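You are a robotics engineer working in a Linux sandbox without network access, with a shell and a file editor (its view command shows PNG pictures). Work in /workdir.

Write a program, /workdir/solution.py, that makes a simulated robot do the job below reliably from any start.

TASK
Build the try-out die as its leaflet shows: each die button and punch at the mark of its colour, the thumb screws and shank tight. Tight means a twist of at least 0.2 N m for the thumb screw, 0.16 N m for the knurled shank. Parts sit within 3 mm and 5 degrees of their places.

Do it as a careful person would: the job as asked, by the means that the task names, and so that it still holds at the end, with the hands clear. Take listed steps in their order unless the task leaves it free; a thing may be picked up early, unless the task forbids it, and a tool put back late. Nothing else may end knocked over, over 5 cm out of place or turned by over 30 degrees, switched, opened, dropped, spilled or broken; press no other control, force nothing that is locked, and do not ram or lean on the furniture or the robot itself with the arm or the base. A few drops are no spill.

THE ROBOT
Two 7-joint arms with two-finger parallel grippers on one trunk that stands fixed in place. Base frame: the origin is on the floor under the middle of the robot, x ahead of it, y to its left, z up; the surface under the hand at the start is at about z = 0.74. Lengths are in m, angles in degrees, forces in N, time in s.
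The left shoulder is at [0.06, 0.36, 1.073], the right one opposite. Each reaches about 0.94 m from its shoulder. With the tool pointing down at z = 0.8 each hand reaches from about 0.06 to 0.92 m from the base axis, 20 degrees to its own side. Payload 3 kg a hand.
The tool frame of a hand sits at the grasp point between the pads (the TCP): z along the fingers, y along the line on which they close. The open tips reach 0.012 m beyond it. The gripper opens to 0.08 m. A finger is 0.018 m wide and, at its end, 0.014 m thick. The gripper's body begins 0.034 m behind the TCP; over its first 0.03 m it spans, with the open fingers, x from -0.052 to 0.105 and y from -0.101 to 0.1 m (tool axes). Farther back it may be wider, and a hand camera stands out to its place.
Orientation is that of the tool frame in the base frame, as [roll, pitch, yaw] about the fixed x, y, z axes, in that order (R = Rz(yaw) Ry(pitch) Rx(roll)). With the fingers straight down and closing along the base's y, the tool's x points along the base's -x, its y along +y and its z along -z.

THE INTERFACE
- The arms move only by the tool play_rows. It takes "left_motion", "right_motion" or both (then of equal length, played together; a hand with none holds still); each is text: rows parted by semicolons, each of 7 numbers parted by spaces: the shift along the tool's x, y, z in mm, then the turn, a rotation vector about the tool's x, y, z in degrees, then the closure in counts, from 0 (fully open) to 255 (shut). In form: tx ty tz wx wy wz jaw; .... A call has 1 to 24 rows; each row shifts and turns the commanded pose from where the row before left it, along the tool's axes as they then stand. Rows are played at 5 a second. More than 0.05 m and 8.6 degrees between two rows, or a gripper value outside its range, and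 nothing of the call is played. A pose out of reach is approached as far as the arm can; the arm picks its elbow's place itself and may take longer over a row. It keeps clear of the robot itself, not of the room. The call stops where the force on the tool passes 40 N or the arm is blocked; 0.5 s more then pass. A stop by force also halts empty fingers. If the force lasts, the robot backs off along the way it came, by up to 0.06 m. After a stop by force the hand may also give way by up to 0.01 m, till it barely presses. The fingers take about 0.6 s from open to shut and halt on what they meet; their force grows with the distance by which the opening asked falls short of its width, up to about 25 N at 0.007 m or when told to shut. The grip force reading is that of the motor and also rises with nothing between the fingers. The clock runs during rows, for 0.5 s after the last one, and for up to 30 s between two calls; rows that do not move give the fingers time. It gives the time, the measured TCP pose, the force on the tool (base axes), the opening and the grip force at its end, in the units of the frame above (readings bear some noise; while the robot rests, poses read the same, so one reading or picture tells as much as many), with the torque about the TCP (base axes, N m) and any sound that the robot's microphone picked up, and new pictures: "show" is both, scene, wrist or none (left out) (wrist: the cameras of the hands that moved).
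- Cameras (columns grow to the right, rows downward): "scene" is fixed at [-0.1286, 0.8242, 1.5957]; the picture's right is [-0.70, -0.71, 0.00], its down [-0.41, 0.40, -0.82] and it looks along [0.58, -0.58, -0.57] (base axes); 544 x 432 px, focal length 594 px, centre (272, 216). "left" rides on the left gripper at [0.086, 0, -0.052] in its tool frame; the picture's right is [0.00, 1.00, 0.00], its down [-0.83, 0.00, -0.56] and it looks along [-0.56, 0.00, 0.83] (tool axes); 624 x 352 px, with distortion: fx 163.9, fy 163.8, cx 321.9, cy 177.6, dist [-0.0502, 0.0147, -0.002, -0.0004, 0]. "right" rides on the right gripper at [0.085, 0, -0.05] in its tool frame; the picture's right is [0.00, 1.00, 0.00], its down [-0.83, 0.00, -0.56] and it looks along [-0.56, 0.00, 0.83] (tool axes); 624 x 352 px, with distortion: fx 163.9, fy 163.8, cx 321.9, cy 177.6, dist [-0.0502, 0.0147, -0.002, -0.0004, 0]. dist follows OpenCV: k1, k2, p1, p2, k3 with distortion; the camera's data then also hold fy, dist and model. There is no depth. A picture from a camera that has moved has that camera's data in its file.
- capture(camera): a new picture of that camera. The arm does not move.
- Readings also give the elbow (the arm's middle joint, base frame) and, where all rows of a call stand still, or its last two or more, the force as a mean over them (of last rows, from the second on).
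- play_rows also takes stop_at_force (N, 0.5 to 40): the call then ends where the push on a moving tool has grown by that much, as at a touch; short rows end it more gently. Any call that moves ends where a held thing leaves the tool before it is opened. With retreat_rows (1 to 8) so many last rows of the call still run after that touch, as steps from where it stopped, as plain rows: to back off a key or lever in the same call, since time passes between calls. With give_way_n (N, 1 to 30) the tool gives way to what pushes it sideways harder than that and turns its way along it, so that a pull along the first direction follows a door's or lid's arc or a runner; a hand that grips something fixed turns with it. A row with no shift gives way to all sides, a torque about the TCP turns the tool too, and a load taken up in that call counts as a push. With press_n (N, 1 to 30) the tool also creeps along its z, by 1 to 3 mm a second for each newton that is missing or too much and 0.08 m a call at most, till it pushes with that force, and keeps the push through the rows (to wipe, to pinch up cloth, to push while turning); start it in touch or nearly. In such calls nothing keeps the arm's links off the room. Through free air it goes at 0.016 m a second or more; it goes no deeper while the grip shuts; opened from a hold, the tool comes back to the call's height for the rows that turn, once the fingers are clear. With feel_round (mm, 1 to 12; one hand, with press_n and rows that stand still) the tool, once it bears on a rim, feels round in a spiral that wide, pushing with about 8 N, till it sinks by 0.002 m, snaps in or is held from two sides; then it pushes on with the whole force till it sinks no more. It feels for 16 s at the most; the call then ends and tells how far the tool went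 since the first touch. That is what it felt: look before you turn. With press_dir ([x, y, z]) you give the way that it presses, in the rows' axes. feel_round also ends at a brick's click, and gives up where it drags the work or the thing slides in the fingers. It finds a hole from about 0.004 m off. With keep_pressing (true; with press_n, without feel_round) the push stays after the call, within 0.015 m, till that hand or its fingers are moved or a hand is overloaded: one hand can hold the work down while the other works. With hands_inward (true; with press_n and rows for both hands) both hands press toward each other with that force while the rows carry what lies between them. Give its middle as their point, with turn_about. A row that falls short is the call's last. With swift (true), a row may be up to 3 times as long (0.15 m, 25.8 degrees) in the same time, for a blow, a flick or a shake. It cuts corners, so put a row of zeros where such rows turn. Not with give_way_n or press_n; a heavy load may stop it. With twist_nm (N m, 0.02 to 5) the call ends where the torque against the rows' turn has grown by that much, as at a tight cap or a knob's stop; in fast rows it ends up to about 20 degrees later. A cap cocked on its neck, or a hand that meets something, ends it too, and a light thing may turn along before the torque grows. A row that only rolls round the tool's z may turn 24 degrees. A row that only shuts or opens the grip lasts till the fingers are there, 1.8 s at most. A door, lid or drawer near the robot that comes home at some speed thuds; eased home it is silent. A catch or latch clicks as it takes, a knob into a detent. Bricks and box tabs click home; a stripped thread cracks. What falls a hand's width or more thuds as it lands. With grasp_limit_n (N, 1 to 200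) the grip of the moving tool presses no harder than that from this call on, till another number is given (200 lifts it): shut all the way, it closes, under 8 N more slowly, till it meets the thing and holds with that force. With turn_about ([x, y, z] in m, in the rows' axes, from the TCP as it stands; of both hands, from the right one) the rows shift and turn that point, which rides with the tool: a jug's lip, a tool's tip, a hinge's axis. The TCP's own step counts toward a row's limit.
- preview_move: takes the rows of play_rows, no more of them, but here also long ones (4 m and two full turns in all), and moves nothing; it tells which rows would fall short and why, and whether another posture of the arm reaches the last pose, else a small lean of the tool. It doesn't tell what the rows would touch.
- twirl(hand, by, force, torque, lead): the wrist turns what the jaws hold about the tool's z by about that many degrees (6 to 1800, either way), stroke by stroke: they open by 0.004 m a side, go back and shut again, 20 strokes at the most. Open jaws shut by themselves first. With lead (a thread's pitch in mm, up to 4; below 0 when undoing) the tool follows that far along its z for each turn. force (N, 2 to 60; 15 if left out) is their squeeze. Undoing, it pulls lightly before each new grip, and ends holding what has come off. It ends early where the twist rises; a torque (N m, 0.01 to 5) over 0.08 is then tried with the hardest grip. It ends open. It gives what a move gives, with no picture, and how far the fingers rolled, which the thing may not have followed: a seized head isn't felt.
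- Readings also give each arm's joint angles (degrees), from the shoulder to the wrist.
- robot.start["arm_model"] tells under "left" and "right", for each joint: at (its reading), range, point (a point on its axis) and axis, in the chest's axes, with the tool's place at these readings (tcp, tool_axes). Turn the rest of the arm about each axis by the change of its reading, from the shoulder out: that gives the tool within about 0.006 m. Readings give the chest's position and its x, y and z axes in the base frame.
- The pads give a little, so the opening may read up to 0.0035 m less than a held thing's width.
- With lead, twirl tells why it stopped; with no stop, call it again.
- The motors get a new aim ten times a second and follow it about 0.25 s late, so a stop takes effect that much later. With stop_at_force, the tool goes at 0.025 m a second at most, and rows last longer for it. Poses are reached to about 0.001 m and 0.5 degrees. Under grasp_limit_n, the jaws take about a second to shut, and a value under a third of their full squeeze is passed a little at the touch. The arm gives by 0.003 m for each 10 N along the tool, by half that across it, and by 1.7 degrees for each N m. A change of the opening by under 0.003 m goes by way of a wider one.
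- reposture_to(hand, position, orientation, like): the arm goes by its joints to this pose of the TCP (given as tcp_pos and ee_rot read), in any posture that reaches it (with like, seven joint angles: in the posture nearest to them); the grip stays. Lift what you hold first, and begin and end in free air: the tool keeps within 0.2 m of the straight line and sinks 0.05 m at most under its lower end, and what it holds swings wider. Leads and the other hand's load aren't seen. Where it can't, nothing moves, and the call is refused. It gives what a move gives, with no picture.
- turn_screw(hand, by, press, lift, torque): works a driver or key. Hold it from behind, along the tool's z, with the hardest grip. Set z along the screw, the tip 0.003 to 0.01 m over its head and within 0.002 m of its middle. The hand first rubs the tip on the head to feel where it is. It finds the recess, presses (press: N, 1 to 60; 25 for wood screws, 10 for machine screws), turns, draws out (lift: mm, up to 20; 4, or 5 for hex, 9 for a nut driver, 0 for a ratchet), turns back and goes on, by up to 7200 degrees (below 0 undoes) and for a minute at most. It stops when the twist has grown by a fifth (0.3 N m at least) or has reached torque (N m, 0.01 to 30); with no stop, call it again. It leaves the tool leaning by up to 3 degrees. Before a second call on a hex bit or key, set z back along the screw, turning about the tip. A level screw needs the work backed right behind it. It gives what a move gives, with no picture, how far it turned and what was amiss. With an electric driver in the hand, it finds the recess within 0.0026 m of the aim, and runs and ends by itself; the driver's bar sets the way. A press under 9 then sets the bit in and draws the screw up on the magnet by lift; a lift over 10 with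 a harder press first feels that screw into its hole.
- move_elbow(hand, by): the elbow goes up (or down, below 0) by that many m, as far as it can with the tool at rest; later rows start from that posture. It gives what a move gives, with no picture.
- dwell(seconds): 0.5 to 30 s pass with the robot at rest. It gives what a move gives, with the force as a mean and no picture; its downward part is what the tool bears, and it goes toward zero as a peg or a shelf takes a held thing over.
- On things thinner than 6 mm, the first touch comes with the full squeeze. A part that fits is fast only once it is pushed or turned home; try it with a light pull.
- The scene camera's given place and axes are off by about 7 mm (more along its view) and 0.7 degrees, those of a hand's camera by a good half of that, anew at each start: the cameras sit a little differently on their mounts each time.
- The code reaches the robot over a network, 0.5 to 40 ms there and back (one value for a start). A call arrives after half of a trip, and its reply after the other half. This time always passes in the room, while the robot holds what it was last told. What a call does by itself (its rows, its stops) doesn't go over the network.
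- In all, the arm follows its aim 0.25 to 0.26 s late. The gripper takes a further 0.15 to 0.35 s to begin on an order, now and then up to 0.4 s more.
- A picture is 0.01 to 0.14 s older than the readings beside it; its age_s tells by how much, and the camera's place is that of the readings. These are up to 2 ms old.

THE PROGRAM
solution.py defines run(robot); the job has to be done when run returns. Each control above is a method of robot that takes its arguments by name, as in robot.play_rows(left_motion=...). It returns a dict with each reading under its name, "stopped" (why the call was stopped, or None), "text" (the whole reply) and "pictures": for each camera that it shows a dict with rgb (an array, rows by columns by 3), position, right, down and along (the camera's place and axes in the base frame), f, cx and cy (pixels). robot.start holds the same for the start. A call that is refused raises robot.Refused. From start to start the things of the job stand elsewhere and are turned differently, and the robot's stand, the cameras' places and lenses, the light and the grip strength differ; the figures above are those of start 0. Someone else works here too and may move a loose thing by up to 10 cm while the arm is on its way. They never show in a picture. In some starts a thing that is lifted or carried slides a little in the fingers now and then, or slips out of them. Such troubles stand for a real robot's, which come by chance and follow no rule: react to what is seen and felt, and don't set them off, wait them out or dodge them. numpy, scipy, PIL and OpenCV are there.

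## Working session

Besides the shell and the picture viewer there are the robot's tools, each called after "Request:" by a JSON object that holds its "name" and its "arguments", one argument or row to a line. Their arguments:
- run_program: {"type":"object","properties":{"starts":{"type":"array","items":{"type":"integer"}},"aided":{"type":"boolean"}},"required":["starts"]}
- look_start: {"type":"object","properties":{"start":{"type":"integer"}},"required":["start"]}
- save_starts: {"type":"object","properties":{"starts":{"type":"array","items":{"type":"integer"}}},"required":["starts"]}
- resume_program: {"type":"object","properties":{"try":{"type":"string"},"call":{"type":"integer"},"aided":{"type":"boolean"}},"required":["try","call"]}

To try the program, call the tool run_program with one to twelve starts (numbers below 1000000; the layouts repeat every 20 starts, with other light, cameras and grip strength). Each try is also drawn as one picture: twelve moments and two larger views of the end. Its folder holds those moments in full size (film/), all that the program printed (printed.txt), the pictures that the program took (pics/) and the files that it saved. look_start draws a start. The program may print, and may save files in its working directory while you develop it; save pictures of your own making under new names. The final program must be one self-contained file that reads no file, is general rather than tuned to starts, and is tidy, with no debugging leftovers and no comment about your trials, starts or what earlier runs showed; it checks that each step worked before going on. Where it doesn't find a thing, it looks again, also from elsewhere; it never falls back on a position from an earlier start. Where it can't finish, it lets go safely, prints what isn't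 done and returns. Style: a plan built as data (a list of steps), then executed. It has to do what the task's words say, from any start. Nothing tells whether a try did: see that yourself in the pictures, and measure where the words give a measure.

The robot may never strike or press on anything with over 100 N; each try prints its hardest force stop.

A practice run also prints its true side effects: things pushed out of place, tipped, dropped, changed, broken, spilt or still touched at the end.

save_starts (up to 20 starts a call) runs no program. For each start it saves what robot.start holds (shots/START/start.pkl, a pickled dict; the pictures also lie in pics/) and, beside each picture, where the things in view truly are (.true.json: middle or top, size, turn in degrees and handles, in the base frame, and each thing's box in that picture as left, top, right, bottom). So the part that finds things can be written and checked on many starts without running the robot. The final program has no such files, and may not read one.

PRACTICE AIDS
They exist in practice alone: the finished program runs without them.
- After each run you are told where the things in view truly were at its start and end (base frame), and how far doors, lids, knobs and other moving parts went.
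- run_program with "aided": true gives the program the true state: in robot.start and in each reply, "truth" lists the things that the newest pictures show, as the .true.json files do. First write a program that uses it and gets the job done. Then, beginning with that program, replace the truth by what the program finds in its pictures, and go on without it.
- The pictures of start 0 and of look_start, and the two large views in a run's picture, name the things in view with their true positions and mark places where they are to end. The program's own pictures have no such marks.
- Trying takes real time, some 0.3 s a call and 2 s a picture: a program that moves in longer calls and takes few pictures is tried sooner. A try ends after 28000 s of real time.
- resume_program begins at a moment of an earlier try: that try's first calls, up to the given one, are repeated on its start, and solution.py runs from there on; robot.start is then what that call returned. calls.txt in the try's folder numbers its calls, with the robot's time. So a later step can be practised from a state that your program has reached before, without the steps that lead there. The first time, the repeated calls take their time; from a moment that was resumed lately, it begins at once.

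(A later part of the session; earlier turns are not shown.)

```bash
cd /workdir && cat src/50_scene.py src/40_arm.py
```

```text
# ------------------------------------------------------------------ what stands where

def resting_poses(kind, place):
    """Rough poses in which a part may rest with its middle or its head at a place."""
    shape = kind.shape
    if kind.is_round:
        ways = [np.eye(4)] + [turn("z", a) @ turn("y", 90) for a in range(0, 180 if kind.ends_alike else 360, 20)]
        ways += [turn("x", 180)] * (not kind.ends_alike)
        ways += [turn("z", a) @ turn("y", lean) for a in range(0, 360, 45) for lean in (50, 120) if not kind.stands]
        anchors, levels = (shape.middle, UP * (shape.high[2] - 4 * MM)), (0, 12 * MM)
    else:
        ways, anchors, levels = [turn("z", a) for a in range(0, 180, 10)], (shape.middle,), (0, 12 * MM, 22 * MM)
    poses = []
    for way, anchor in itertools.product(ways, anchors):
        pose = shifted(way, place - apply(way, anchor))
        lowest = apply(pose, shape.hull)[:, 2].min()
        poses += [pose] + [shifted(pose, UP * (BENCH_Z + level - lowest)) for level in levels]
    return np.array(poses)


def find_flat(kind, backdrops, grid, blur):
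    """The best pose of a large thing that stands flat at the height of the bench."""
    places = sightings(kind.colour, backdrops, grid, (blur, blur, 0))[:2]
    if not len(places):
        raise Trouble(f"the {kind.name} is not in sight")
    seeds = np.array([frame((*place[:2], BENCH_Z)) @ turn("z", a) for place in places for a in range(0, 360, 10)])
    play = kind.shape.reach / MM / 8
    return best_poses(kind, seeds, freedom(play, play, yaw=6), backdrops, [], 20)[0]


def by_gold_mark(body, backdrops):
    """The body's pose or that pose turned end for end, whichever puts its first mark on something gold."""
    (x0, x1), (y0, y1), (z, _) = body.shape.marks[0]
    patch = lattice(np.linspace(x0 - 3 * MM, x1 + 3 * MM, 9), np.linspace(y0 - 4 * MM, y1 + 4 * MM, 9), [z + MM])

    def warmth(pose):
        points, total = apply(pose, patch[:, :, 0]), 0
        for backdrop in backdrops:
            light = backdrop.view.light_at(backdrop.view.project(points))[backdrop.evidence(points, GOLD)[0]]
            total += np.sum(light[:, 0] > 2 * light[:, 2])
        return total

    return max((body.pose, body.pose @ turn("z", 180)), key=warmth)


def facing(backdrops, place, count=5):
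    """The nearest views that have a place in sight."""
    clear = [backdrop for backdrop in backdrops if backdrop.evidence(place[None] + UP * 5 * MM, ORANGE)[1][0]]
    return sorted(clear or backdrops, key=lambda backdrop: norm(backdrop.eye - place))[:count]


class Scene:
    """All that is known of the room, the tray and board, the die (its shoe first) and the loose parts."""

    def __init__(self, views):
        grid = lattice(np.arange(-0.4, 1.3, 0.02), np.arange(-1.3, 1.3, 0.02), [BENCH_Z])
        self.bench = Body(BENCH, find_flat(BENCH_IN_VIEW, [Backdrop(view, []) for view in views], grid, 12))
        self.fixtures, self.die, self.loose = [Body(UNSEEN, self.bench.pose)], [], []

    @property
    def room(self):
        return [self.bench, Body(LEAFLET_STAND, self.bench.pose @ LEAFLET_ON_BENCH), Body(WALLS, self.bench.pose)]

    @property
    def missing(self):
        """How many parts have not been found."""
        return (collections.Counter(PARTS) - collections.Counter(body.kind for body in self.die + self.loose)).total()

    def bodies(self, but=()):
        return [body for body in (*self.room, *self.fixtures, *self.die, *self.loose) if body not in but]

    def from_front_edge(self, points):
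        return apply(inverse(self.bench.pose), points)[..., 0] - BENCH.shape.low[0]

    def from_edges(self, points):
        return np.min((BENCH.shape.high - np.abs(apply(inverse(self.bench.pose), points)))[..., :2], -1)

    def grid(self, spacing, heights, place=None, radius=1.0):
        """Points over the bench, or over the piece of it round a place."""
        middle = np.zeros(3) if place is None else apply(inverse(self.bench.pose), place)
        middle = np.clip(middle, BENCH.shape.low, BENCH.shape.high)
        low, high = np.maximum(middle - radius, BENCH.shape.low), np.minimum(middle + radius, BENCH.shape.high)
        return apply(self.bench.pose, lattice(spread(low[0], high[0], spacing), spread(low[1], high[1], spacing), heights))

    def find_fixtures(self, views):
        """Finds the tray, the board and the shoe, and from them how the cameras sit on the hands."""
        backdrops, found = [Backdrop(view, self.room[:2]) for view in views], []
        for kind in TRAY, BOARD, SHOE:
            body = Body(kind, find_flat(kind, backdrops, self.grid(0.01, [0.015]), 6))
            if kind is BOARD:
                body.pose = max((body.pose @ turn("z", a) for a in (0, 90)), key=lambda pose: abs(pose[:, 0] @ self.bench.pose[:, 0]))
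            if kind is SHOE:
                body.pose = by_gold_mark(body, backdrops)
            found.append(body)
            for backdrop in backdrops:
                backdrop.add(body)
        cameras = list(dict.fromkeys(view.camera for view in views))
        align([([body], freedom(10, 10, yaw=3)) for body in found], views, [], np.geomspace(8, 1.5, 30), cameras)
        align([([self.bench], freedom(20, 20, yaw=3))], views, found + self.room[1:2], (16, 12, 8, 6, 4, 2))
        self.fixtures, self.die = found[:2], found[2:]

    def find_die(self, views, others=()):
        """Makes the poses of the shoe and of all that is fitted to it agree with new views."""
        shoe, before, others = self.die[0], self.die[0].pose, [*self.bodies(but=self.die), *others]
        if lock_on(self.die, freedom(6, 6, yaw=4), views, others) < 0.45:
            move_together(self.die, before)
            pose = find_flat(SHOE, [Backdrop(view, others) for view in views], self.grid(0.01, [0.02], shoe.middle, 0.2), 6)
            pose = max((pose, pose @ turn("z", 180)), key=lambda pose: pose[:, 0] @ before[:, 0])
            if lock_on(self.die, freedom(6, 6, yaw=4), views, others, [pose]) < 0.4:
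                move_together(self.die, before)
                raise Trouble("the die shoe is not where it was")
        plates = [body for body in self.die if not body.kind.is_round]
        align([([plate], freedom(0.3, 0.3, yaw=0.2)) for plate in plates], views, others + self.die, (2, 1.5, 1.5))

    def confirm_die(self, view, held):
        """Checks in one view, past a part in the hand, that the die stands where it did."""
        plates = [body for body in self.die if not body.kind.is_round]
        others = [*self.bodies(but=self.die), held]
        areas = [coverage(plate.kind, plate.pose[None], [Backdrop(view, [*self.bodies(but=[plate]), held])], plate.middle)
                 for plate in plates]
        score, whole = np.sum(areas, (0, 2))
        if score < -0.2 * whole - 150 * MM ** 2:
            raise Trouble("the die shoe is not where it was")
        align([(self.die, freedom(0.3, 0.3, yaw=0.1))], [view], others, (2, 1.5, 1.5))

    def went_down(self, part, views):
        """Whether a part is where it is expected: neither gone, nor cocked, nor stuck higher up."""
        others = self.bodies(but=[part])
        backdrops = [Backdrop(view, others) for view in views]

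        def merit(change):
            trial = Body(part.kind, part.pose @ change)
            align([([trial], freedom(0.15, 0.15, yaw=0.2))], views, others, (2, 1.5, 1.5))
            area = coverage(part.kind, trial.pose[None], backdrops, part.middle)[0][0]
            return max(area, 0) * agreement([trial], views, others)

        right = [frame(UP * height * MM) for height in (0, 1, 2)]
        wrong = [frame(UP * height * MM) for height in (5, 8, 11, 15, 20)]
        wrong += [frame(UP * 2 * MM) @ turn("z", a) @ turn("y", 16) for a in range(0, 360, 30) if part.kind.is_round]
        is_down = max(map(merit, wrong)) < 1.05 * max(map(merit, right)) + 10 * MM ** 2
        align([([part], freedom(0.3, 0.3, yaw=0.2))], views, others, (2, 1.5, 1.5))
        return is_down and likeness(part, backdrops) > (-0.15 if part.kind.colour == BLACK else 0.15)

    def find_parts(self, views, place=None, radius=1.0):
        """Finds the loose parts anew, all over the bench or round a place."""
        doubted = [part for part in self.loose if place is None or norm((part.middle - place)[:2]) < radius]
        backdrops = [Backdrop(view, self.bodies(but=doubted)) for view in views]
        self.loose = [part for part in self.loose if part not in doubted]
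        grid = self.grid(4 * MM, np.arange(6, 126, 6) * MM, place, radius + 0.02)
        unfitted = collections.Counter(PARTS) - collections.Counter(body.kind for body in self.die)
        for colour in sorted({kind.colour for kind in unfitted}):
            kinds = [kind for kind in unfitted.elements() if kind.colour == colour]
            places = (sightings(colour, backdrops, grid, (1, 1, 1)) if kinds[0].is_round
                      else sightings(colour, backdrops, grid[::3, ::3], (2, 2, 1)))
            self.find_colour(kinds, places, backdrops, doubted)
        for part in doubted:
            if (sum(other.kind is part.kind for other in self.loose) < unfitted[part.kind] and likeness(part, backdrops) > -0.1
                    and all(norm(part.middle - other.middle) > 15 * MM for other in self.loose)):
                self.loose.append(part)

    def find_colour(self, kinds, places, backdrops, former):
        """Explains the sightings of one colour by parts of these kinds, the part that explains the most first."""
        def merit(part, near, place, support):
            return plausibility(part.kind, part.pose[None], near, place, support)[0]

        offers, bodies = [], self.bodies()
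        for place, kind in itertools.product(places[:2 * len(kinds) + 1], dict.fromkeys(kinds)):
            near = facing(backdrops, place)
            support = [body for body in bodies if body.distance(place) < 2 * kind.shape.reach + 0.02] or [self.bench]
            free = freedom(5, 5, 4, 15, 15, 15) if kind.is_round else freedom(15, 15, 4, 2, 2, 6)
            poses = best_poses(kind, resting_poses(kind, place), free, near, support)[:3]
            poses += [part.pose for part in former if part.kind is kind and part.distance(place) < 0.01]
            offers += [(Body(kind, pose), near, place, support) for pose in poses]
        while offers := [offer for offer in offers if offer[0].kind in kinds and is_there(*offer[:2]) and merit(*offer) > 0]:
            favourite, near, *where = max(offers, key=lambda offer: merit(*offer))
            rivals = [part for part, *_ in offers if norm(part.middle - favourite.middle) < 0.025
                      and merit(part, near, *where) > 0.65 * merit(favourite, near, *where)]
            views = [backdrop.view for backdrop in near]
            shares = {part: self.sharpen(part, views) for part in rivals}
            part = max(rivals, key=lambda part: merit(part, near, *where) * shares[part])
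            offers = [offer for offer in offers if offer[0] not in rivals]
            is_extra = sum(other.kind is part.kind for other in self.die + self.loose) >= PARTS.count(part.kind)
            if shares[part] > (0.5 if is_extra else 0.25):
                if len(part.shape.marks):
                    part.pose = by_gold_mark(part, near)
                kinds.remove(part.kind)
                self.loose.append(part)
                for backdrop in backdrops:
                    backdrop.add(part)

    def sharpen(self, part, views):
        """Lays a part's edges on those in the views and sets it on what bears it. Gives the agreement."""
        others, about_middle = self.bodies(but=[part]), frame(part.shape.middle)
        if not part.kind.is_round:
            lock_on([part], freedom(4, 4, 1, 1, 1, 2), views, others)
        align([([part], freedom(1, 1, 1, 3, 3, 3))], views, others, (3, 2, 2, 1.5, 1.5))
        if part.kind.ends_alike and part.tilt > 90:
            part.pose = part.pose @ about_middle @ turn("x", 180) @ inverse(about_middle)
        if np.radians(part.tilt) * part.shape.reach < (1.5 * MM if part.kind.stands else 0.8 * MM):
            part.pose = frame(part.middle) @ turn("z", heading(part.pose[:, 0])) @ inverse(about_middle)
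        poses = np.array([shifted(part.pose, UP * height) for height in np.linspace(4 * MM, -4 * MM, 21)])
        gaps = np.min([body.gaps(part.shape, poses, MM) for body in others], 0)
        if borne := np.argmax(gaps < min(gaps[0], 0) - 0.2 * MM):
            part.pose = poses[borne - 1]
        align([([part], freedom(1, 1, yaw=2))], views, others, (2, 1.5, 1.5))
        return agreement([part], views, others)


# ------------------------------------------------------------------ the arms

class Trouble(Exception):
    """Something did not go as it should; the step may be tried again."""


class Linkage:
    """The joints of one arm."""

    def __init__(self, model, chest):
        self.zero = np.array(model["at"])
        self.low, self.high = np.transpose(model["range"])
        self.pivots = apply(chest, model["point"])
        self.axes = unit(np.array(model["axis"])) @ chest[:3, :3].T
        self.tool = chest @ frame(model["tcp"], Rotation.from_matrix(np.transpose(model["tool_axes"])).as_matrix())
        self.shoulder = self.pivots[0]

    def forward(self, joints):
        """For each row of joint angles: the tool's pose, and the pivots and axes of the joints."""
        motion, pivots, axes = np.tile(np.eye(4), (len(joints), 1, 1)), [], []
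        for pivot, axis, angles in zip(self.pivots, self.axes, np.radians(joints - self.zero).T):
            pivots.append(motion[:, :3, :3] @ pivot + motion[:, :3, 3])
            axes.append(motion[:, :3, :3] @ axis)
            motion[:, :3, :3] = motion[:, :3, :3] @ Rotation.from_rotvec(np.outer(angles, axis)).as_matrix()
            motion[:, :3, 3] = pivots[-1] - motion[:, :3, :3] @ pivot
        return motion @ self.tool, np.stack(pivots, 1), np.stack(axes, 1)

    def solve(self, poses):
        """For each tool pose: joint angles with the elbow up, and by how many degrees they are within limits."""
        poses = np.array(poses)
        joints = np.tile(self.zero, (len(poses), 1))
        for round_ in range(28):
            now, pivots, axes = self.forward(joints)
            along = now[:, :3, 2]
            twist = np.arctan2(np.sum(now[:, :3, 1] * poses[:, :3, 0] - now[:, :3, 0] * poses[:, :3, 1], 1),
                               np.sum(now[:, :3, :2] * poses[:, :3, :2], (1, 2)))
            error = np.c_[4 * (poses - now)[:, :3, 3], np.cross(along, poses[:, :3, 2]) + along * twist[:, None]]
            effect = np.concatenate([4 * np.cross(axes, now[:, None, :3, 3] - pivots), axes], 2)
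            ease = np.radians(-joints) * [0, 0, 0.5, 0, 0.1, 0, 0] * (round_ < 20)
            ease[:, 6] = twist * np.sum(along * axes[:, 6], 1)
            error -= np.einsum("njk,nj->nk", effect, ease)
            push = np.linalg.solve(effect.transpose(0, 2, 1) @ effect + 0.004 * np.eye(6), error[..., None])
            step = (effect @ push)[..., 0]
            joints = joints + np.degrees(ease + step / np.maximum(1, norm(step) / 0.35)[:, None])
        middle = (self.low + self.high) / 2
        joints = middle + wrapped(joints - middle)
        slack = np.minimum(np.minimum(joints - self.low, self.high - joints).min(1), np.abs(joints[:, 3]) - 38)
        return joints, np.where(norm(error) < 0.01, slack, -90)


class Arm:
    """One arm: what it last read, what it holds, and its moves."""

    def __init__(self, robot, name):
        start = robot.start
        self.robot, self.name = robot, name
        self.linkage = Linkage(start["arm_model"][name], frame(start["chest position"], np.transpose(start["chest axes"])))
        self.rest = frame(self.linkage.shoulder * (1, 1.1, 1) + (0.3, 0, 0)) @ DOWN
        self.opening = OPEN
        self.load = None  # the body in the fingers, with its pose in the tool's frame
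        self.snags = []   # the grasps that have failed
        self.read(start)
        self.camera = Camera(start["pictures"][name], self.pose)

    def read(self, reply):
        def reading(key):
            return np.array(reply[f"{self.name}_{key}"])

        self.pose = frame(reading("tcp_pos"), Rotation.from_euler("xyz", reading("ee_rot"), degrees=True).as_matrix())
        self.width, self.joints, self.stopped = float(reading("grip_width")), reading("joint angles"), reply["stopped"]
        if self.load and self.is_shut:
            raise Trouble(f"the {self.load.kind.name} slipped out of the fingers")
        return reply

    def distance(self, points):
        return norm((points - self.linkage.shoulder)[..., :2])

    @property
    def is_shut(self):
        return self.width < 4 * MM

    @property
    def held(self):
        return Body(self.load.kind, self.pose @ self.load.pose)

    @property
    def at_rest(self):
        return mismatch(self.pose, self.rest) < 0.03

    def play(self, poses, **options):
        """Goes through these poses, one to a row, till a call is stopped."""
        jaw = round(255 * (1 - self.opening / OPEN))
        steps = [step_between(np.eye(4), inverse(a) @ b) for a, b in zip([self.pose, *poses], poses)]
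        rows = [" ".join(f"{value:.3f}" for value in (*step[:3] / MM, *np.degrees(step[3:]))) + f" {jaw}" for step in steps]
        for first in range(0, len(rows), 24):
            self.read(self.robot.play_rows(**{f"{self.name}_motion": ";".join(rows[first:first + 24])}, **options))
            if self.stopped:
                return

    def move(self, *targets, pace=0.03, **options):
        """Goes along straight lines through these poses, by at most `pace` metres in a row."""
        self.play(along_lines([self.pose, *targets], pace, 8), **options)

    def settle(self, target, within=0.5 * MM):
        """Goes to a pose close by, and takes up what the joints have left over."""
        for _ in range(4):
            if mismatch(self.pose, target) > within:
                self.move(target, pace=5 * MM, stop_at_force=10)
                if self.stopped:
                    return

    def raise_elbow(self):
        """Brings the elbow back up, where the plans take it to be."""
        joints, slack = self.linkage.solve([self.pose])
        now, wanted = self.linkage.forward(np.vstack([self.joints, joints]))[1][:, 3, 2]
        if slack[0] > 0 and wanted - now > 0.015:
            self.read(self.robot.move_elbow(hand=self.name, by=float(wanted - now)))

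    def untwist(self):
        """At rest, brings the joints back to the posture that the plans take them to have."""
        angles = Rotation.from_matrix(self.rest[:3, :3]).as_euler("xyz", degrees=True)
        self.read(self.robot.reposture_to(hand=self.name, position=self.rest[:3, 3].tolist(), orientation=angles.tolist(),
                                          like=self.linkage.solve([self.rest])[0][0].tolist()))

    def grip(self, opening):
        if opening != self.opening:
            self.opening = opening
            self.play([self.pose])

    def look(self):
        self.read(self.robot.dwell(seconds=0.5))
        return View(self.robot.capture(camera=self.name)["pictures"][self.name], self.camera, self.pose, self.width)
```

```bash
cd /workdir && cat src/30_vision.py src/20_things.py
```

```text
# ------------------------------------------------------------------ pictures

DULL, BRIGHT, BORE = range(3)  # metal is bright where it mirrors what is above it


@functools.cache
def network():
    """The layers of a small convolutional network that tells what each pixel shows: weights and biases."""
    values = np.sinh(np.frombuffer(zlib.decompress(base64.b64decode(NETWORK)), np.int8) / 20) / 10
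    layers = []
    for shape in [(3, 3, 12, 24)] + [(3, 3, 24, 24)] * 6 + [(24, 13)]:
        weights, biases, values = np.split(values.astype(np.float32), [np.prod(shape), np.prod(shape) + shape[-1]])
        layers.append((weights.reshape(shape), biases))
    return layers


def recognise(rgb):
    """For each pixel of a picture: how likely each colour is, and whether it is dull, bright or a bore."""
    def convolve(image, layer):
        (weights, biases), (rows, columns) = network()[layer], image.shape[:2]
        padded = np.pad(image, ((1, 1), (1, 1), (0, 0)))
        return np.maximum(sum(padded[i:i + rows, j:j + columns] @ weights[i, j] for i, j in np.ndindex(3, 3)) + biases, 0)

    def level(image, depth):
        fine = convolve(image, min(1 + depth, 3))
        if depth == 4:
            return fine
        coarse = level(cv2.resize(fine, None, fx=0.5, fy=0.5), depth + 1)
        return convolve(fine + cv2.resize(coarse, fine.shape[1::-1], interpolation=cv2.INTER_NEAREST), max(6 - depth, 4))

    shades = np.log((rgb + 10) / 100) @ np.array([[1 / 3, 4, 0], [1 / 3, -4, -4], [1 / 3, 0, 4]], np.float32)
    quarters = np.concatenate([shades[i::2, j::2] for i, j in np.ndindex(2, 2)], -1)
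    weights, biases = network()[-1]
    verdicts = np.moveaxis(level(convolve(quarters, 0), 0) @ weights + biases, -1, 0)
    odds = np.exp([cv2.resize(np.clip(verdict, -60, 60), rgb.shape[1::-1]).ravel() for verdict in verdicts])
    bright, bore = odds[-2:] / (1 + odds[-2:])
    return np.float16(odds[:-2] / odds[:-2].sum(0)), np.float16([1 - bright, bright * (1 - bore), bore])


class Camera:
    """A hand camera: its lens, and where it sits on the tool."""

    def __init__(self, picture, tool):
        self.focal, self.centre = np.array([picture["f"], picture["fy"]]), np.array([picture["cx"], picture["cy"]])
        self.distortion = np.array(picture["dist"], float)
        axes = Rotation.from_matrix(np.transpose([picture[key] for key in ("right", "down", "along")])).as_matrix()
        self.mount = inverse(tool) @ frame(picture["position"], axes)
        self.rows, self.columns = picture["rgb"].shape[:2]
        pixels = np.indices((self.rows, self.columns))[::-1].reshape(2, -1).T
        flat = cv2.undistortPoints(((pixels - self.centre) / self.focal)[:, None], np.eye(3), self.distortion)[:, 0]
        self.rays = unit(np.c_[flat, np.ones(len(flat))]).astype(np.float32)

    def project(self, points):
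        """The pixel (column, row) of each point in the camera's frame."""
        depth = np.maximum(points[..., 2], MM)
        x, y = np.clip(points[..., 0] / depth, -3, 3), np.clip(points[..., 1] / depth, -3, 3)
        k1, k2, p1, p2, k3 = self.distortion
        r2 = x * x + y * y
        radial = 1 + r2 * (k1 + r2 * (k2 + r2 * k3)) + 2 * p1 * y + 2 * p2 * x
        return np.stack([x * radial + p2 * r2, y * radial + p1 * r2], -1) * self.focal + self.centre


class View:
    """One picture of a hand camera. Its colours are balanced on the white body of the hand."""

    def __init__(self, picture, camera, tool, opening):
        self.camera, self.tool = camera, tool
        self.fingers = Body(fingers(round(opening / MM)), tool)
        rgb = picture["rgb"].astype(np.float32)
        white = np.median(rgb[-14:, camera.columns // 3:-camera.columns // 3] + 1, axis=(0, 1))
        rgb *= 120 / np.median(rgb + 1) * white.mean() / white
        self.light = (rgb / 120) ** 2.2
        self.colours, self.sheens = recognise(rgb)

    @property
    def pose(self):
        return self.tool @ self.camera.mount

    @property
    def eye(self):
        return self.pose[:3, 3]

    def project(self, points):
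        return self.camera.project(apply(inverse(self.pose), points))

    def frames(self, pixels):
        """Which of these pixels lie inside the picture."""
        columns, rows = pixels[..., 0], pixels[..., 1]
        return (columns > 20) & (columns < self.camera.columns - 20) & (rows > 3) & (rows < self.camera.rows - 3)

    def behind_hand(self, rays):
        """How far each ray runs till it meets the camera's own hand (inf: it passes)."""
        return np.where(rays @ self.tool[:3, 2] < 0.33, 0, self.fingers.hit(self.eye, rays, 1.5 * MM))

    def light_at(self, pixels):
        return cv2.remap(self.light, pixels.astype(np.float32), None, cv2.INTER_CUBIC)


class Backdrop:
    """A view with the known bodies drawn into it: whatever differs from them is something new in front."""

    def __init__(self, view, bodies):
        self.view, self.eye = view, view.eye
        self.rays = view.camera.rays @ view.pose[:3, :3].T.astype(np.float32)
        self.depth = view.behind_hand(self.rays)
        self.colour = np.full(len(self.rays), ROOM, np.uint8)
        self.votes = {}
        for body in bodies:
            self.add(body)

    def add(self, body):
        depth = body.hit(self.eye, self.rays, MM if body.kind.is_round else 0)
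        nearer = depth < self.depth
        self.depth[nearer], self.colour[nearer] = depth[nearer], body.kind.colour
        self.votes = {}
        if body.kind in BARE_STEEL:
            self.add(Body(BARE_STEEL[body.kind], body.pose))

    def evidence(self, points, colour, sheens=None):
        """For each point: whether it is in sight, and how its pixel speaks for (1) or against (-1) that colour."""
        view = self.view
        if colour not in self.votes:
            wanted, known = np.float32([view.colours[colour], np.take_along_axis(view.colours, self.colour[None], 0)[0]])
            if colour == BLACK:  # it is easily taken for the dark plate
                wanted += view.colours[DARK] * np.where(self.colour == DARK, 0.23, 0.7)
                known[self.colour == DARK] = 0
            self.votes = {colour: np.where(self.colour == colour, 0.3 * wanted, 1.3 * wanted - 0.7 * known) - 0.3}
        pixels = view.project(points)
        seen = view.frames(pixels)
        index = np.rint(pixels).astype(int) @ (1, view.camera.columns) * seen
        seen &= norm(points - self.eye) < self.depth[index] + 2 * MM
        votes = self.votes[colour][index] * seen
        if sheens is not None:
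            mirrors_bench = (sheens == DULL) & (colour == SILVER)
            votes *= np.where(votes > 0, 0.3 + 0.7 * view.sheens[sheens, index], 1 - 0.7 * mirrors_bench)
        return seen & (self.colour[index] != colour), votes


# ------------------------------------------------------------------ fitting shapes to pictures

def freedom(x=0.0, y=0.0, z=0.0, roll=0.0, pitch=0.0, yaw=0.0, axes=np.eye(3)):
    """The steps by which a pose may be off: mm along and degrees about the given axes, one to a row."""
    return np.r_[x * MM, y * MM, z * MM, np.radians([roll, pitch, yaw])][:, None] * np.kron(np.eye(2), axes.T)


MOUNT_FREEDOM = freedom(4, 4, 10, 0.7, 0.7, 0.7)


def match_edges(view, body, others, span):
    """The body's edge points in a view, their normals, how far along them an edge is seen, and how clearly."""
    eye = view.eye
    points, tangents = body.outline(eye)
    rays, ranges = unit(points - eye), norm(points - eye)
    seen = view.frames(view.project(points)) & (view.behind_hand(rays) > ranges)
    for other in others:
        if other is not body and seen.any():
            seen &= other.hit(eye, rays) > ranges - 2 * MM
    if not seen.any():
        return np.zeros((0, 3)), np.zeros((0, 2)), np.zeros(0), np.zeros(0)
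    points, pixels = points[seen], view.project(points[seen])
    normals = unit(view.project(points + tangents[seen] * MM / 10) - pixels)[:, ::-1] * (-1, 1)
    offsets = np.arange(-span - 1, span + 1.1, 0.5)
    light = view.light_at(pixels[:, None] + offsets[:, None] * normals[:, None])
    slope = norm(light[:, 2:] - light[:, :-2])
    before, here, after = slope[:, :-2], slope[:, 1:-1], slope[:, 2:]
    contrast = here / (norm(light[:, 2:-2]) + 0.15) * ((here > before) & (here >= after))
    best = np.arange(len(points)), np.argmax(contrast * np.exp(-(offsets[2:-2] / span) ** 2), 1)
    shift = 0.25 * (before - after)[best] / np.minimum((before - 2 * here + after)[best], -1e-9)
    clarity = contrast[best] ** 2 / (contrast[best] ** 2 + 0.08 ** 2)
    return points, normals, offsets[2:-2][best[1]] + np.clip(shift, -0.25, 0.25), clarity


def align(groups, views, others, spans, cameras=()):
    """Moves each group of bodies, and the mounts of the given cameras, till the edges lie on those in the views.

    groups: pairs of (bodies that move as one, their freedom). spans: how many pixels are searched in each round.
    """
    freedoms = [free for _, free in groups] + [MOUNT_FREEDOM] * len(cameras)
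    others = [*others, *(body for bodies, _ in groups for body in bodies)]
    total = np.zeros(6 * len(freedoms))
    for span in spans:
        normal, pull = np.eye(len(total)), -total
        for view, (index, (bodies, free)) in itertools.product(views, enumerate(groups)):
            for body in bodies:
                points, normals, offsets, clarity = match_edges(view, body, others, span)
                moved = view.project(points[:, None] + np.eye(3) * 1e-5) - view.project(points)[:, None]
                slope = np.einsum("nij,nj->ni", moved, normals) / 1e-5
                effect = np.zeros((len(points), len(freedoms), 6))
                effect[:, index] = np.c_[slope, np.cross(points - bodies[0].middle, slope)] @ free.T
                if view.camera in cameras:
                    slope, local = slope @ view.pose[:3, :3], apply(inverse(view.pose), points)
                    column = len(groups) + cameras.index(view.camera)
                    effect[:, column] = -np.c_[slope, np.cross(local, slope)] @ MOUNT_FREEDOM.T
                effect = effect.reshape(len(points), len(total))
                weight = clarity / (1 + (offsets / (0.3 * span)) ** 2) / max(span / 1.5, 1) ** 2
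                normal, pull = normal + effect.T @ (effect * weight[:, None]), pull + effect.T @ (weight * offsets)
        change = np.linalg.solve(normal, pull)
        total += change
        steps = [part @ free for part, free in zip(change.reshape(-1, 6), freedoms)]
        for (bodies, _), step in zip(groups, steps):
            move_together(bodies, nudged(frame(bodies[0].middle), step) @ shifted(bodies[0].pose, -bodies[0].middle))
        for camera, step in zip(cameras, steps[len(groups):]):
            camera.mount = camera.mount @ nudged(np.eye(4), step)


def agreement(bodies, views, others):
    """The share of the bodies' edges that lie on edges in the views."""
    offsets, clarity = np.hstack([match_edges(view, body, [*others, *bodies], 2)[2:] for view in views for body in bodies])
    return np.sum(clarity * np.exp(-offsets ** 2)) / (len(offsets) + 10)


def lock_on(bodies, free, views, others, guesses=()):
    """Aligns bodies that move as one: from where they are, else also from poses round about. Gives the agreement."""
    def aligned(pose, span):
        move_together(bodies, pose)
        align([(bodies, free)], views, others, np.geomspace(span, 1.5, 4 + span // 3))
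        return agreement(bodies, views, others), bodies[0].pose

    before, dice = bodies[0].pose, np.random.default_rng(0)
    share, pose = aligned(before, 4)
    if share < 0.6:
        guesses = [before, *guesses, *(nudged(before, step) for step in dice.normal(size=(8, 6)) @ free)]
        rival = max((aligned(guess, 18) for guess in guesses), key=lambda option: option[0])
        if rival[0] > share + 0.04:
            share, pose = rival
    move_together(bodies, pose)
    return share


def coverage(kind, poses, backdrops, place):
    """For each pose near a place: the area that looks like the kind less the area that does not, and the area in sight."""
    every = 1 + len(kind.shape.skin[0]) // 450
    points, normals, bores = (samples[::every] for samples in kind.shape.skin)
    points, normals = apply(poses, points), normals @ np.swapaxes(poses[:, :3, :3], 1, 2)
    score, whole = 0, 0
    for backdrop in backdrops:
        to_eye = backdrop.eye - points
        squareness = np.einsum("psk,psk->ps", to_eye, normals)
        area = np.maximum(squareness, 0) / norm(to_eye) ** 3
        sheens = np.where(bores, BORE, 2 * squareness * normals[..., 2] > to_eye[..., 2]) if kind.is_round else None
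        seen, votes = backdrop.evidence(points, kind.colour, sheens)
        score, whole = score + np.sum(area * votes, 1), whole + np.sum(area * seen, 1)
    patch = every * kind.shape.spacing ** 2 / sum(norm(backdrop.eye - place) ** -2 for backdrop in backdrops)
    return score * patch, whole * patch


def likeness(body, backdrops):
    """How well the views bear out a body: 1 if it is plainly there, -1 if it is plainly not, 0 if it is hidden."""
    score, whole = coverage(body.kind, body.pose[None], backdrops, body.middle)
    return score[0] / (whole[0] + 15 * MM ** 2)


def is_there(body, backdrops):
    """Whether the views bear out a body, and at least two of them each by itself."""
    return likeness(body, backdrops) > 0.25 and sum(likeness(body, [backdrop]) > 0.2 for backdrop in backdrops) > 1


def sightings(colour, backdrops, grid, blur):
    """The places of a grid where two or more views agree on something new of that colour, the plainest first."""
    votes, voters, loudest = 0, 0.3, 0
    for backdrop in backdrops:
        seen, value = backdrop.evidence(grid, colour)
        weight = np.minimum(0.25 / norm(grid - backdrop.eye), 1) ** 2
        votes, voters, loudest = votes + weight * value, voters + weight * seen, np.maximum(loudest, weight * value)
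    share = ndimage.gaussian_filter(np.maximum((votes - loudest) / voters, 0), blur)
    peaks = (share == ndimage.maximum_filter(share, np.round(4 * np.array(blur) + 1).astype(int))) & (share > 0.02)
    return grid[peaks][np.argsort(-share[peaks])]


def slant(poses):
    """By how many degrees each pose is off standing or lying flat."""
    return wrapped(np.degrees(np.arccos(np.clip(poses[:, 2, 2], -1, 1))), 90)


def plausibility(kind, poses, backdrops, place, support):
    """The coverage of each pose, less something where it leans, floats over its support or is sunk in it."""
    shape, score = kind.shape, coverage(kind, poses, backdrops, place)[0]
    if support:
        feelers = apply(poses, np.vstack([shape.hull[::3], np.linspace(shape.low, shape.high, 9) * UP]))
        gap = np.min([body.distance(feelers, 20 * MM) for body in support], axis=(0, 2))
        score -= 0.15 * np.abs(score) * (np.abs(slant(poses)) > 5) + np.maximum(np.abs(gap) - MM, 0) * shape.reach
    return score


def best_poses(kind, seeds, free, backdrops, support, rounds=14):
    """Improves the likeliest of these poses by random trials. Gives those that differ, the best first."""
    shape, dice, place = kind.shape, np.random.default_rng(0), apply(seeds[0], kind.shape.middle)
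    poses, scores = seeds, plausibility(kind, seeds, backdrops, place, support)
    for size, count in zip(np.geomspace(1, 0.1, rounds), np.geomspace(24, 4, rounds).astype(int)):
        order = np.argsort(-scores)
        best_of_each_tilt = np.sort(np.unique(np.round(poses[order, 2, 2] * 1.6), return_index=True)[1])
        order = np.r_[order[best_of_each_tilt], np.delete(order, best_of_each_tilt)][:count]
        tried = np.repeat(poses[order], 100 // len(order), 0)
        steps = dice.normal(size=(len(tried), 6)) * (dice.random((len(tried), 6)) < 0.7) @ free * size
        middles = apply(tried, [shape.middle])[:, 0] + steps[:, :3]
        tried[:, :3, :3] = Rotation.from_rotvec(steps[:, 3:]).as_matrix() @ tried[:, :3, :3]
        slight = np.radians(slant(tried))[:, None]
        righting = unit(np.cross(tried[:, :3, 2], UP)) * slight * (np.abs(slight) * shape.reach < 4 * MM)
        tried[:, :3, :3] = Rotation.from_rotvec(righting).as_matrix() @ tried[:, :3, :3]
        tried[:, :3, 3] = middles - tried[:, :3, :3] @ shape.middle
        rated = np.c_[scores[order], plausibility(kind, tried, backdrops, place, support).reshape(len(order), -1)]
        tried = np.concatenate([poses[order, None], tried.reshape(len(order), -1, 4, 4)], 1)
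        poses, scores = tried[np.arange(len(order)), rated.argmax(1)], rated.max(1)
    poses = poses[np.argsort(-scores)]
    ends = apply(poses, [shape.low * UP, shape.high * UP]).reshape(-1, 6)
    return [pose for index, pose in enumerate(poses) if np.all(norm(ends[:index] - ends[index]) > 4 * MM)]


# ------------------------------------------------------------------ the things of the job

ROOM, SLATE, GREEN, BLUE, STEEL, DARK, ORANGE, GOLD, RED, BLACK, SILVER = range(11)


@dataclasses.dataclass(frozen=True, eq=False)
class Kind:
    """A kind of thing. A part stands on z = 0 the way up that it is fitted."""

    name: str
    colour: int
    shape: Shape
    grips: tuple = ()         # at which heights (mm) the fingers may hold it
    ends_alike: bool = False  # it may be fitted either way up
    stands: bool = True       # it stands safely on a flat place

    @property
    def is_round(self):
        return not len(self.shape.boxes)


def button(name, colour, bore):
    shape = Shape(rounds=[(0, 0, 0, 20, 8)], holes=[(0, 0, 0, 20, bore)], spacing=2.5)
    return Kind(f"{name} die button", colour, shape, (16, 12), ends_alike=True)


def punch(name, colour, tip):
    shape = Shape(rounds=[(0, 0, 0, 14, tip), (0, 0, 14, 51, 5.5), (0, 0, 51, 59, 7.5)], spacing=2.5)
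    return Kind(f"{name} punch", colour, shape, (55, 39), stands=False)


BUTTONS = button("gold", GOLD, 2.8), button("black", BLACK, 4), button("silver", SILVER, 5)
PUNCHES = punch("gold", GOLD, 2.5), punch("black", BLACK, 3.5), punch("silver", SILVER, 4.5)
COLLAR = Kind("brass collar", GOLD, Shape(rounds=[(0, 0, 0, 16, 12)], holes=[(0, 0, 0, 16, 7)]), (12, 8), True)
SPRING = Kind("die spring", RED, Shape(rounds=[(0, 0, 0, 30, 10.8)], holes=[(0, 0, 0, 30, 7)]), (26, 22, 17), True)
SCREW = Kind("thumb screw", SILVER, Shape(rounds=[(0, 0, 0, 24, 3), (0, 0, 24, 32, 6.5), (0, 0, 32, 42, 12.5)],
                                          spacing=2.5), (37,), stands=False)
SHANK = Kind("knurled shank", BLACK, Shape(rounds=[(0, 0, 0, 40, 12.5)], holes=[(0, 0, 0, 12, 5)]), (34, 27, 20, 8))

STATIONS, POSTS, SCREW_HOLES = (-25, 0, 25), (-76, 76), (-48, 48)
SHOE = Kind("die shoe", BLUE, Shape(
    boxes=[(-100, 100, -40, 40, 0, 22)], rounds=[(x, 0, 22, 103, 6) for x in POSTS],
    holes=[(x, 0, 14, 22, 8.9) for x in STATIONS], marks=[(x - 6, x + 6, -33, -27, 22, 22) for x in STATIONS],
    spacing=5))
GUIDE_PLATE = Kind("guide plate", STEEL, Shape(
    boxes=[(-90, 90, -20, 20, 0, 10)], holes=[(x, 0, 0, 10, r) for x, r in zip(POSTS + STATIONS, (7, 7, 3.9, 4.9, 5.9))],
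    marks=[(x - 6, x + 6, -18, -12, 10, 10) for x in STATIONS[:2]], spacing=5), (5,))
PUNCH_PLATE = Kind("punch plate", DARK, Shape(
    boxes=[(-90, 90, -20, 20, 0, 12)],
    holes=[(x, 0, 0, 12, 7) for x in POSTS + STATIONS] + [(x, 0, 0, 12, 4.3) for x in SCREW_HOLES], spacing=5), (6,))
TOP_PLATE = Kind("top plate", ORANGE, Shape(
    boxes=[(-62, 62, -20, 20, 0, 16)], rounds=[(0, 0, 16, 26, 4)],
    holes=[(x, 0, 0, 9, 9) for x in STATIONS] + [(x, 0, 0, 16, 4.1) for x in SCREW_HOLES], spacing=5), (8, 14))
BARE_STEEL = {kind: Kind("posts or stud", SILVER, Shape(rounds=kind.shape.rounds / MM)) for kind in (SHOE, TOP_PLATE)}
PARTS = (GUIDE_PLATE, PUNCH_PLATE, TOP_PLATE, *BUTTONS, *PUNCHES, COLLAR, COLLAR, SPRING, SPRING, SCREW, SCREW, SHANK)

BENCH_Z = 0.74
BENCH = Kind("bench", SLATE, Shape(boxes=[(-216, 216, -636, 636, -30, 0)], spacing=25))
BENCH_IN_VIEW = Kind("bench", SLATE, Shape(
    boxes=[(-216, 10, -636, 636, -1, 0), (10, 216, -636, -400, -1, 0), (10, 216, 400, 636, -1, 0)], spacing=20))
WALLS = Kind("walls and shelf", ROOM, Shape(
    boxes=[(219, 400, -800, 900, -300, 900), (-800, 400, -800, -639, -300, 900), (80, 219, -325, 325, 395, 600),
           (130, 219, 225, 275, 320, 395), (130, 219, -275, -225, 320, 395)], spacing=100))
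UNSEEN = Kind("what has not been looked at", ROOM, Shape(
    boxes=[(-216, 216, -636, 636, 0, 115), (-800, 400, -800, -620, -300, 900)], spacing=200))
CLUTTER = Kind("where a loose part may stand", ROOM, Shape(boxes=[(-216, 216, -636, 636, 0, 72)], spacing=200))
LEAFLET_STAND = Kind("leaflet", ROOM, Shape(boxes=[(0, 190, -210, 210, 0, 297)], spacing=10))
LEAFLET_ON_BENCH = frame((0.0125, 0, 0)) @ turn("y", 28)
TRAY = Kind("parts tray", GREEN, Shape(
    boxes=[(-100, 100, -120, 120, 0, 12), (63, 87, -35, 115, 47, 65), (63, 87, -35, -27, 12, 47),
           (63, 87, 107, 115, 12, 47), (-40, 40, -102, -78, 12, 38)],
    rounds=[(x, y, 12, 18, 3) for x, y in ((0, 95), (0, 36), (0, -26), (-72, -93), (-72, -45), (-72, 50), (-72, 95))],
    holes=[(75, y, 47, 65, 6.6) for y in (-10, 40, 90)] + [(x, -90, 13, 38, 3.9) for x in (-24, 24)], spacing=7))
TRAY_TOPS = (0, -90, 38), (75, 15, 65), (75, 65, 65)
HOLDERS = ([(75, y, 14) for y in (-10, 40, 90)], 51), ([(x, -90, 14) for x in (-24, 24)], 24)
SHOE_DRAG_RADIUS = 0.08
BOARD = Kind("plate board", GREEN, Shape(
    boxes=[(-100, 100, -100, 100, 0, 12), (-95, 95, -40, -30, 12, 22), (-95, 95, 30, 40, 12, 22)], spacing=7))

DOWN = turn("y", 180)
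OPEN = 80 * MM
PALM = Kind("hand", ROOM, Shape(
    boxes=[(-23, 23, -103, 103, -60, -34), (-32, 32, -103, 103, -100, -60), (-52, -23, -17, 17, -83, -46),
           (72, 110, -14, 14, -84, -49), (30, 80, -8, 8, -100, -66)], rounds=[(0, 0, -290, -100, 48)], spacing=12))


@functools.cache
def fingers(opening_mm, closing_mm=0):
    """The fingers at an opening, with the space that they sweep as they close by so much."""
    inner, outer = (opening_mm - closing_mm) / 2, opening_mm / 2
    return Kind("fingers", ROOM, Shape(
        boxes=[(-9, 9, inner, outer + 14, -7, 12), (-11, 11, inner + 6, outer + 25, -34, -7),
               (-9, 9, -outer - 14, -inner, -7, 12), (-11, 11, -outer - 25, -inner - 6, -34, -7)], spacing=5))
```

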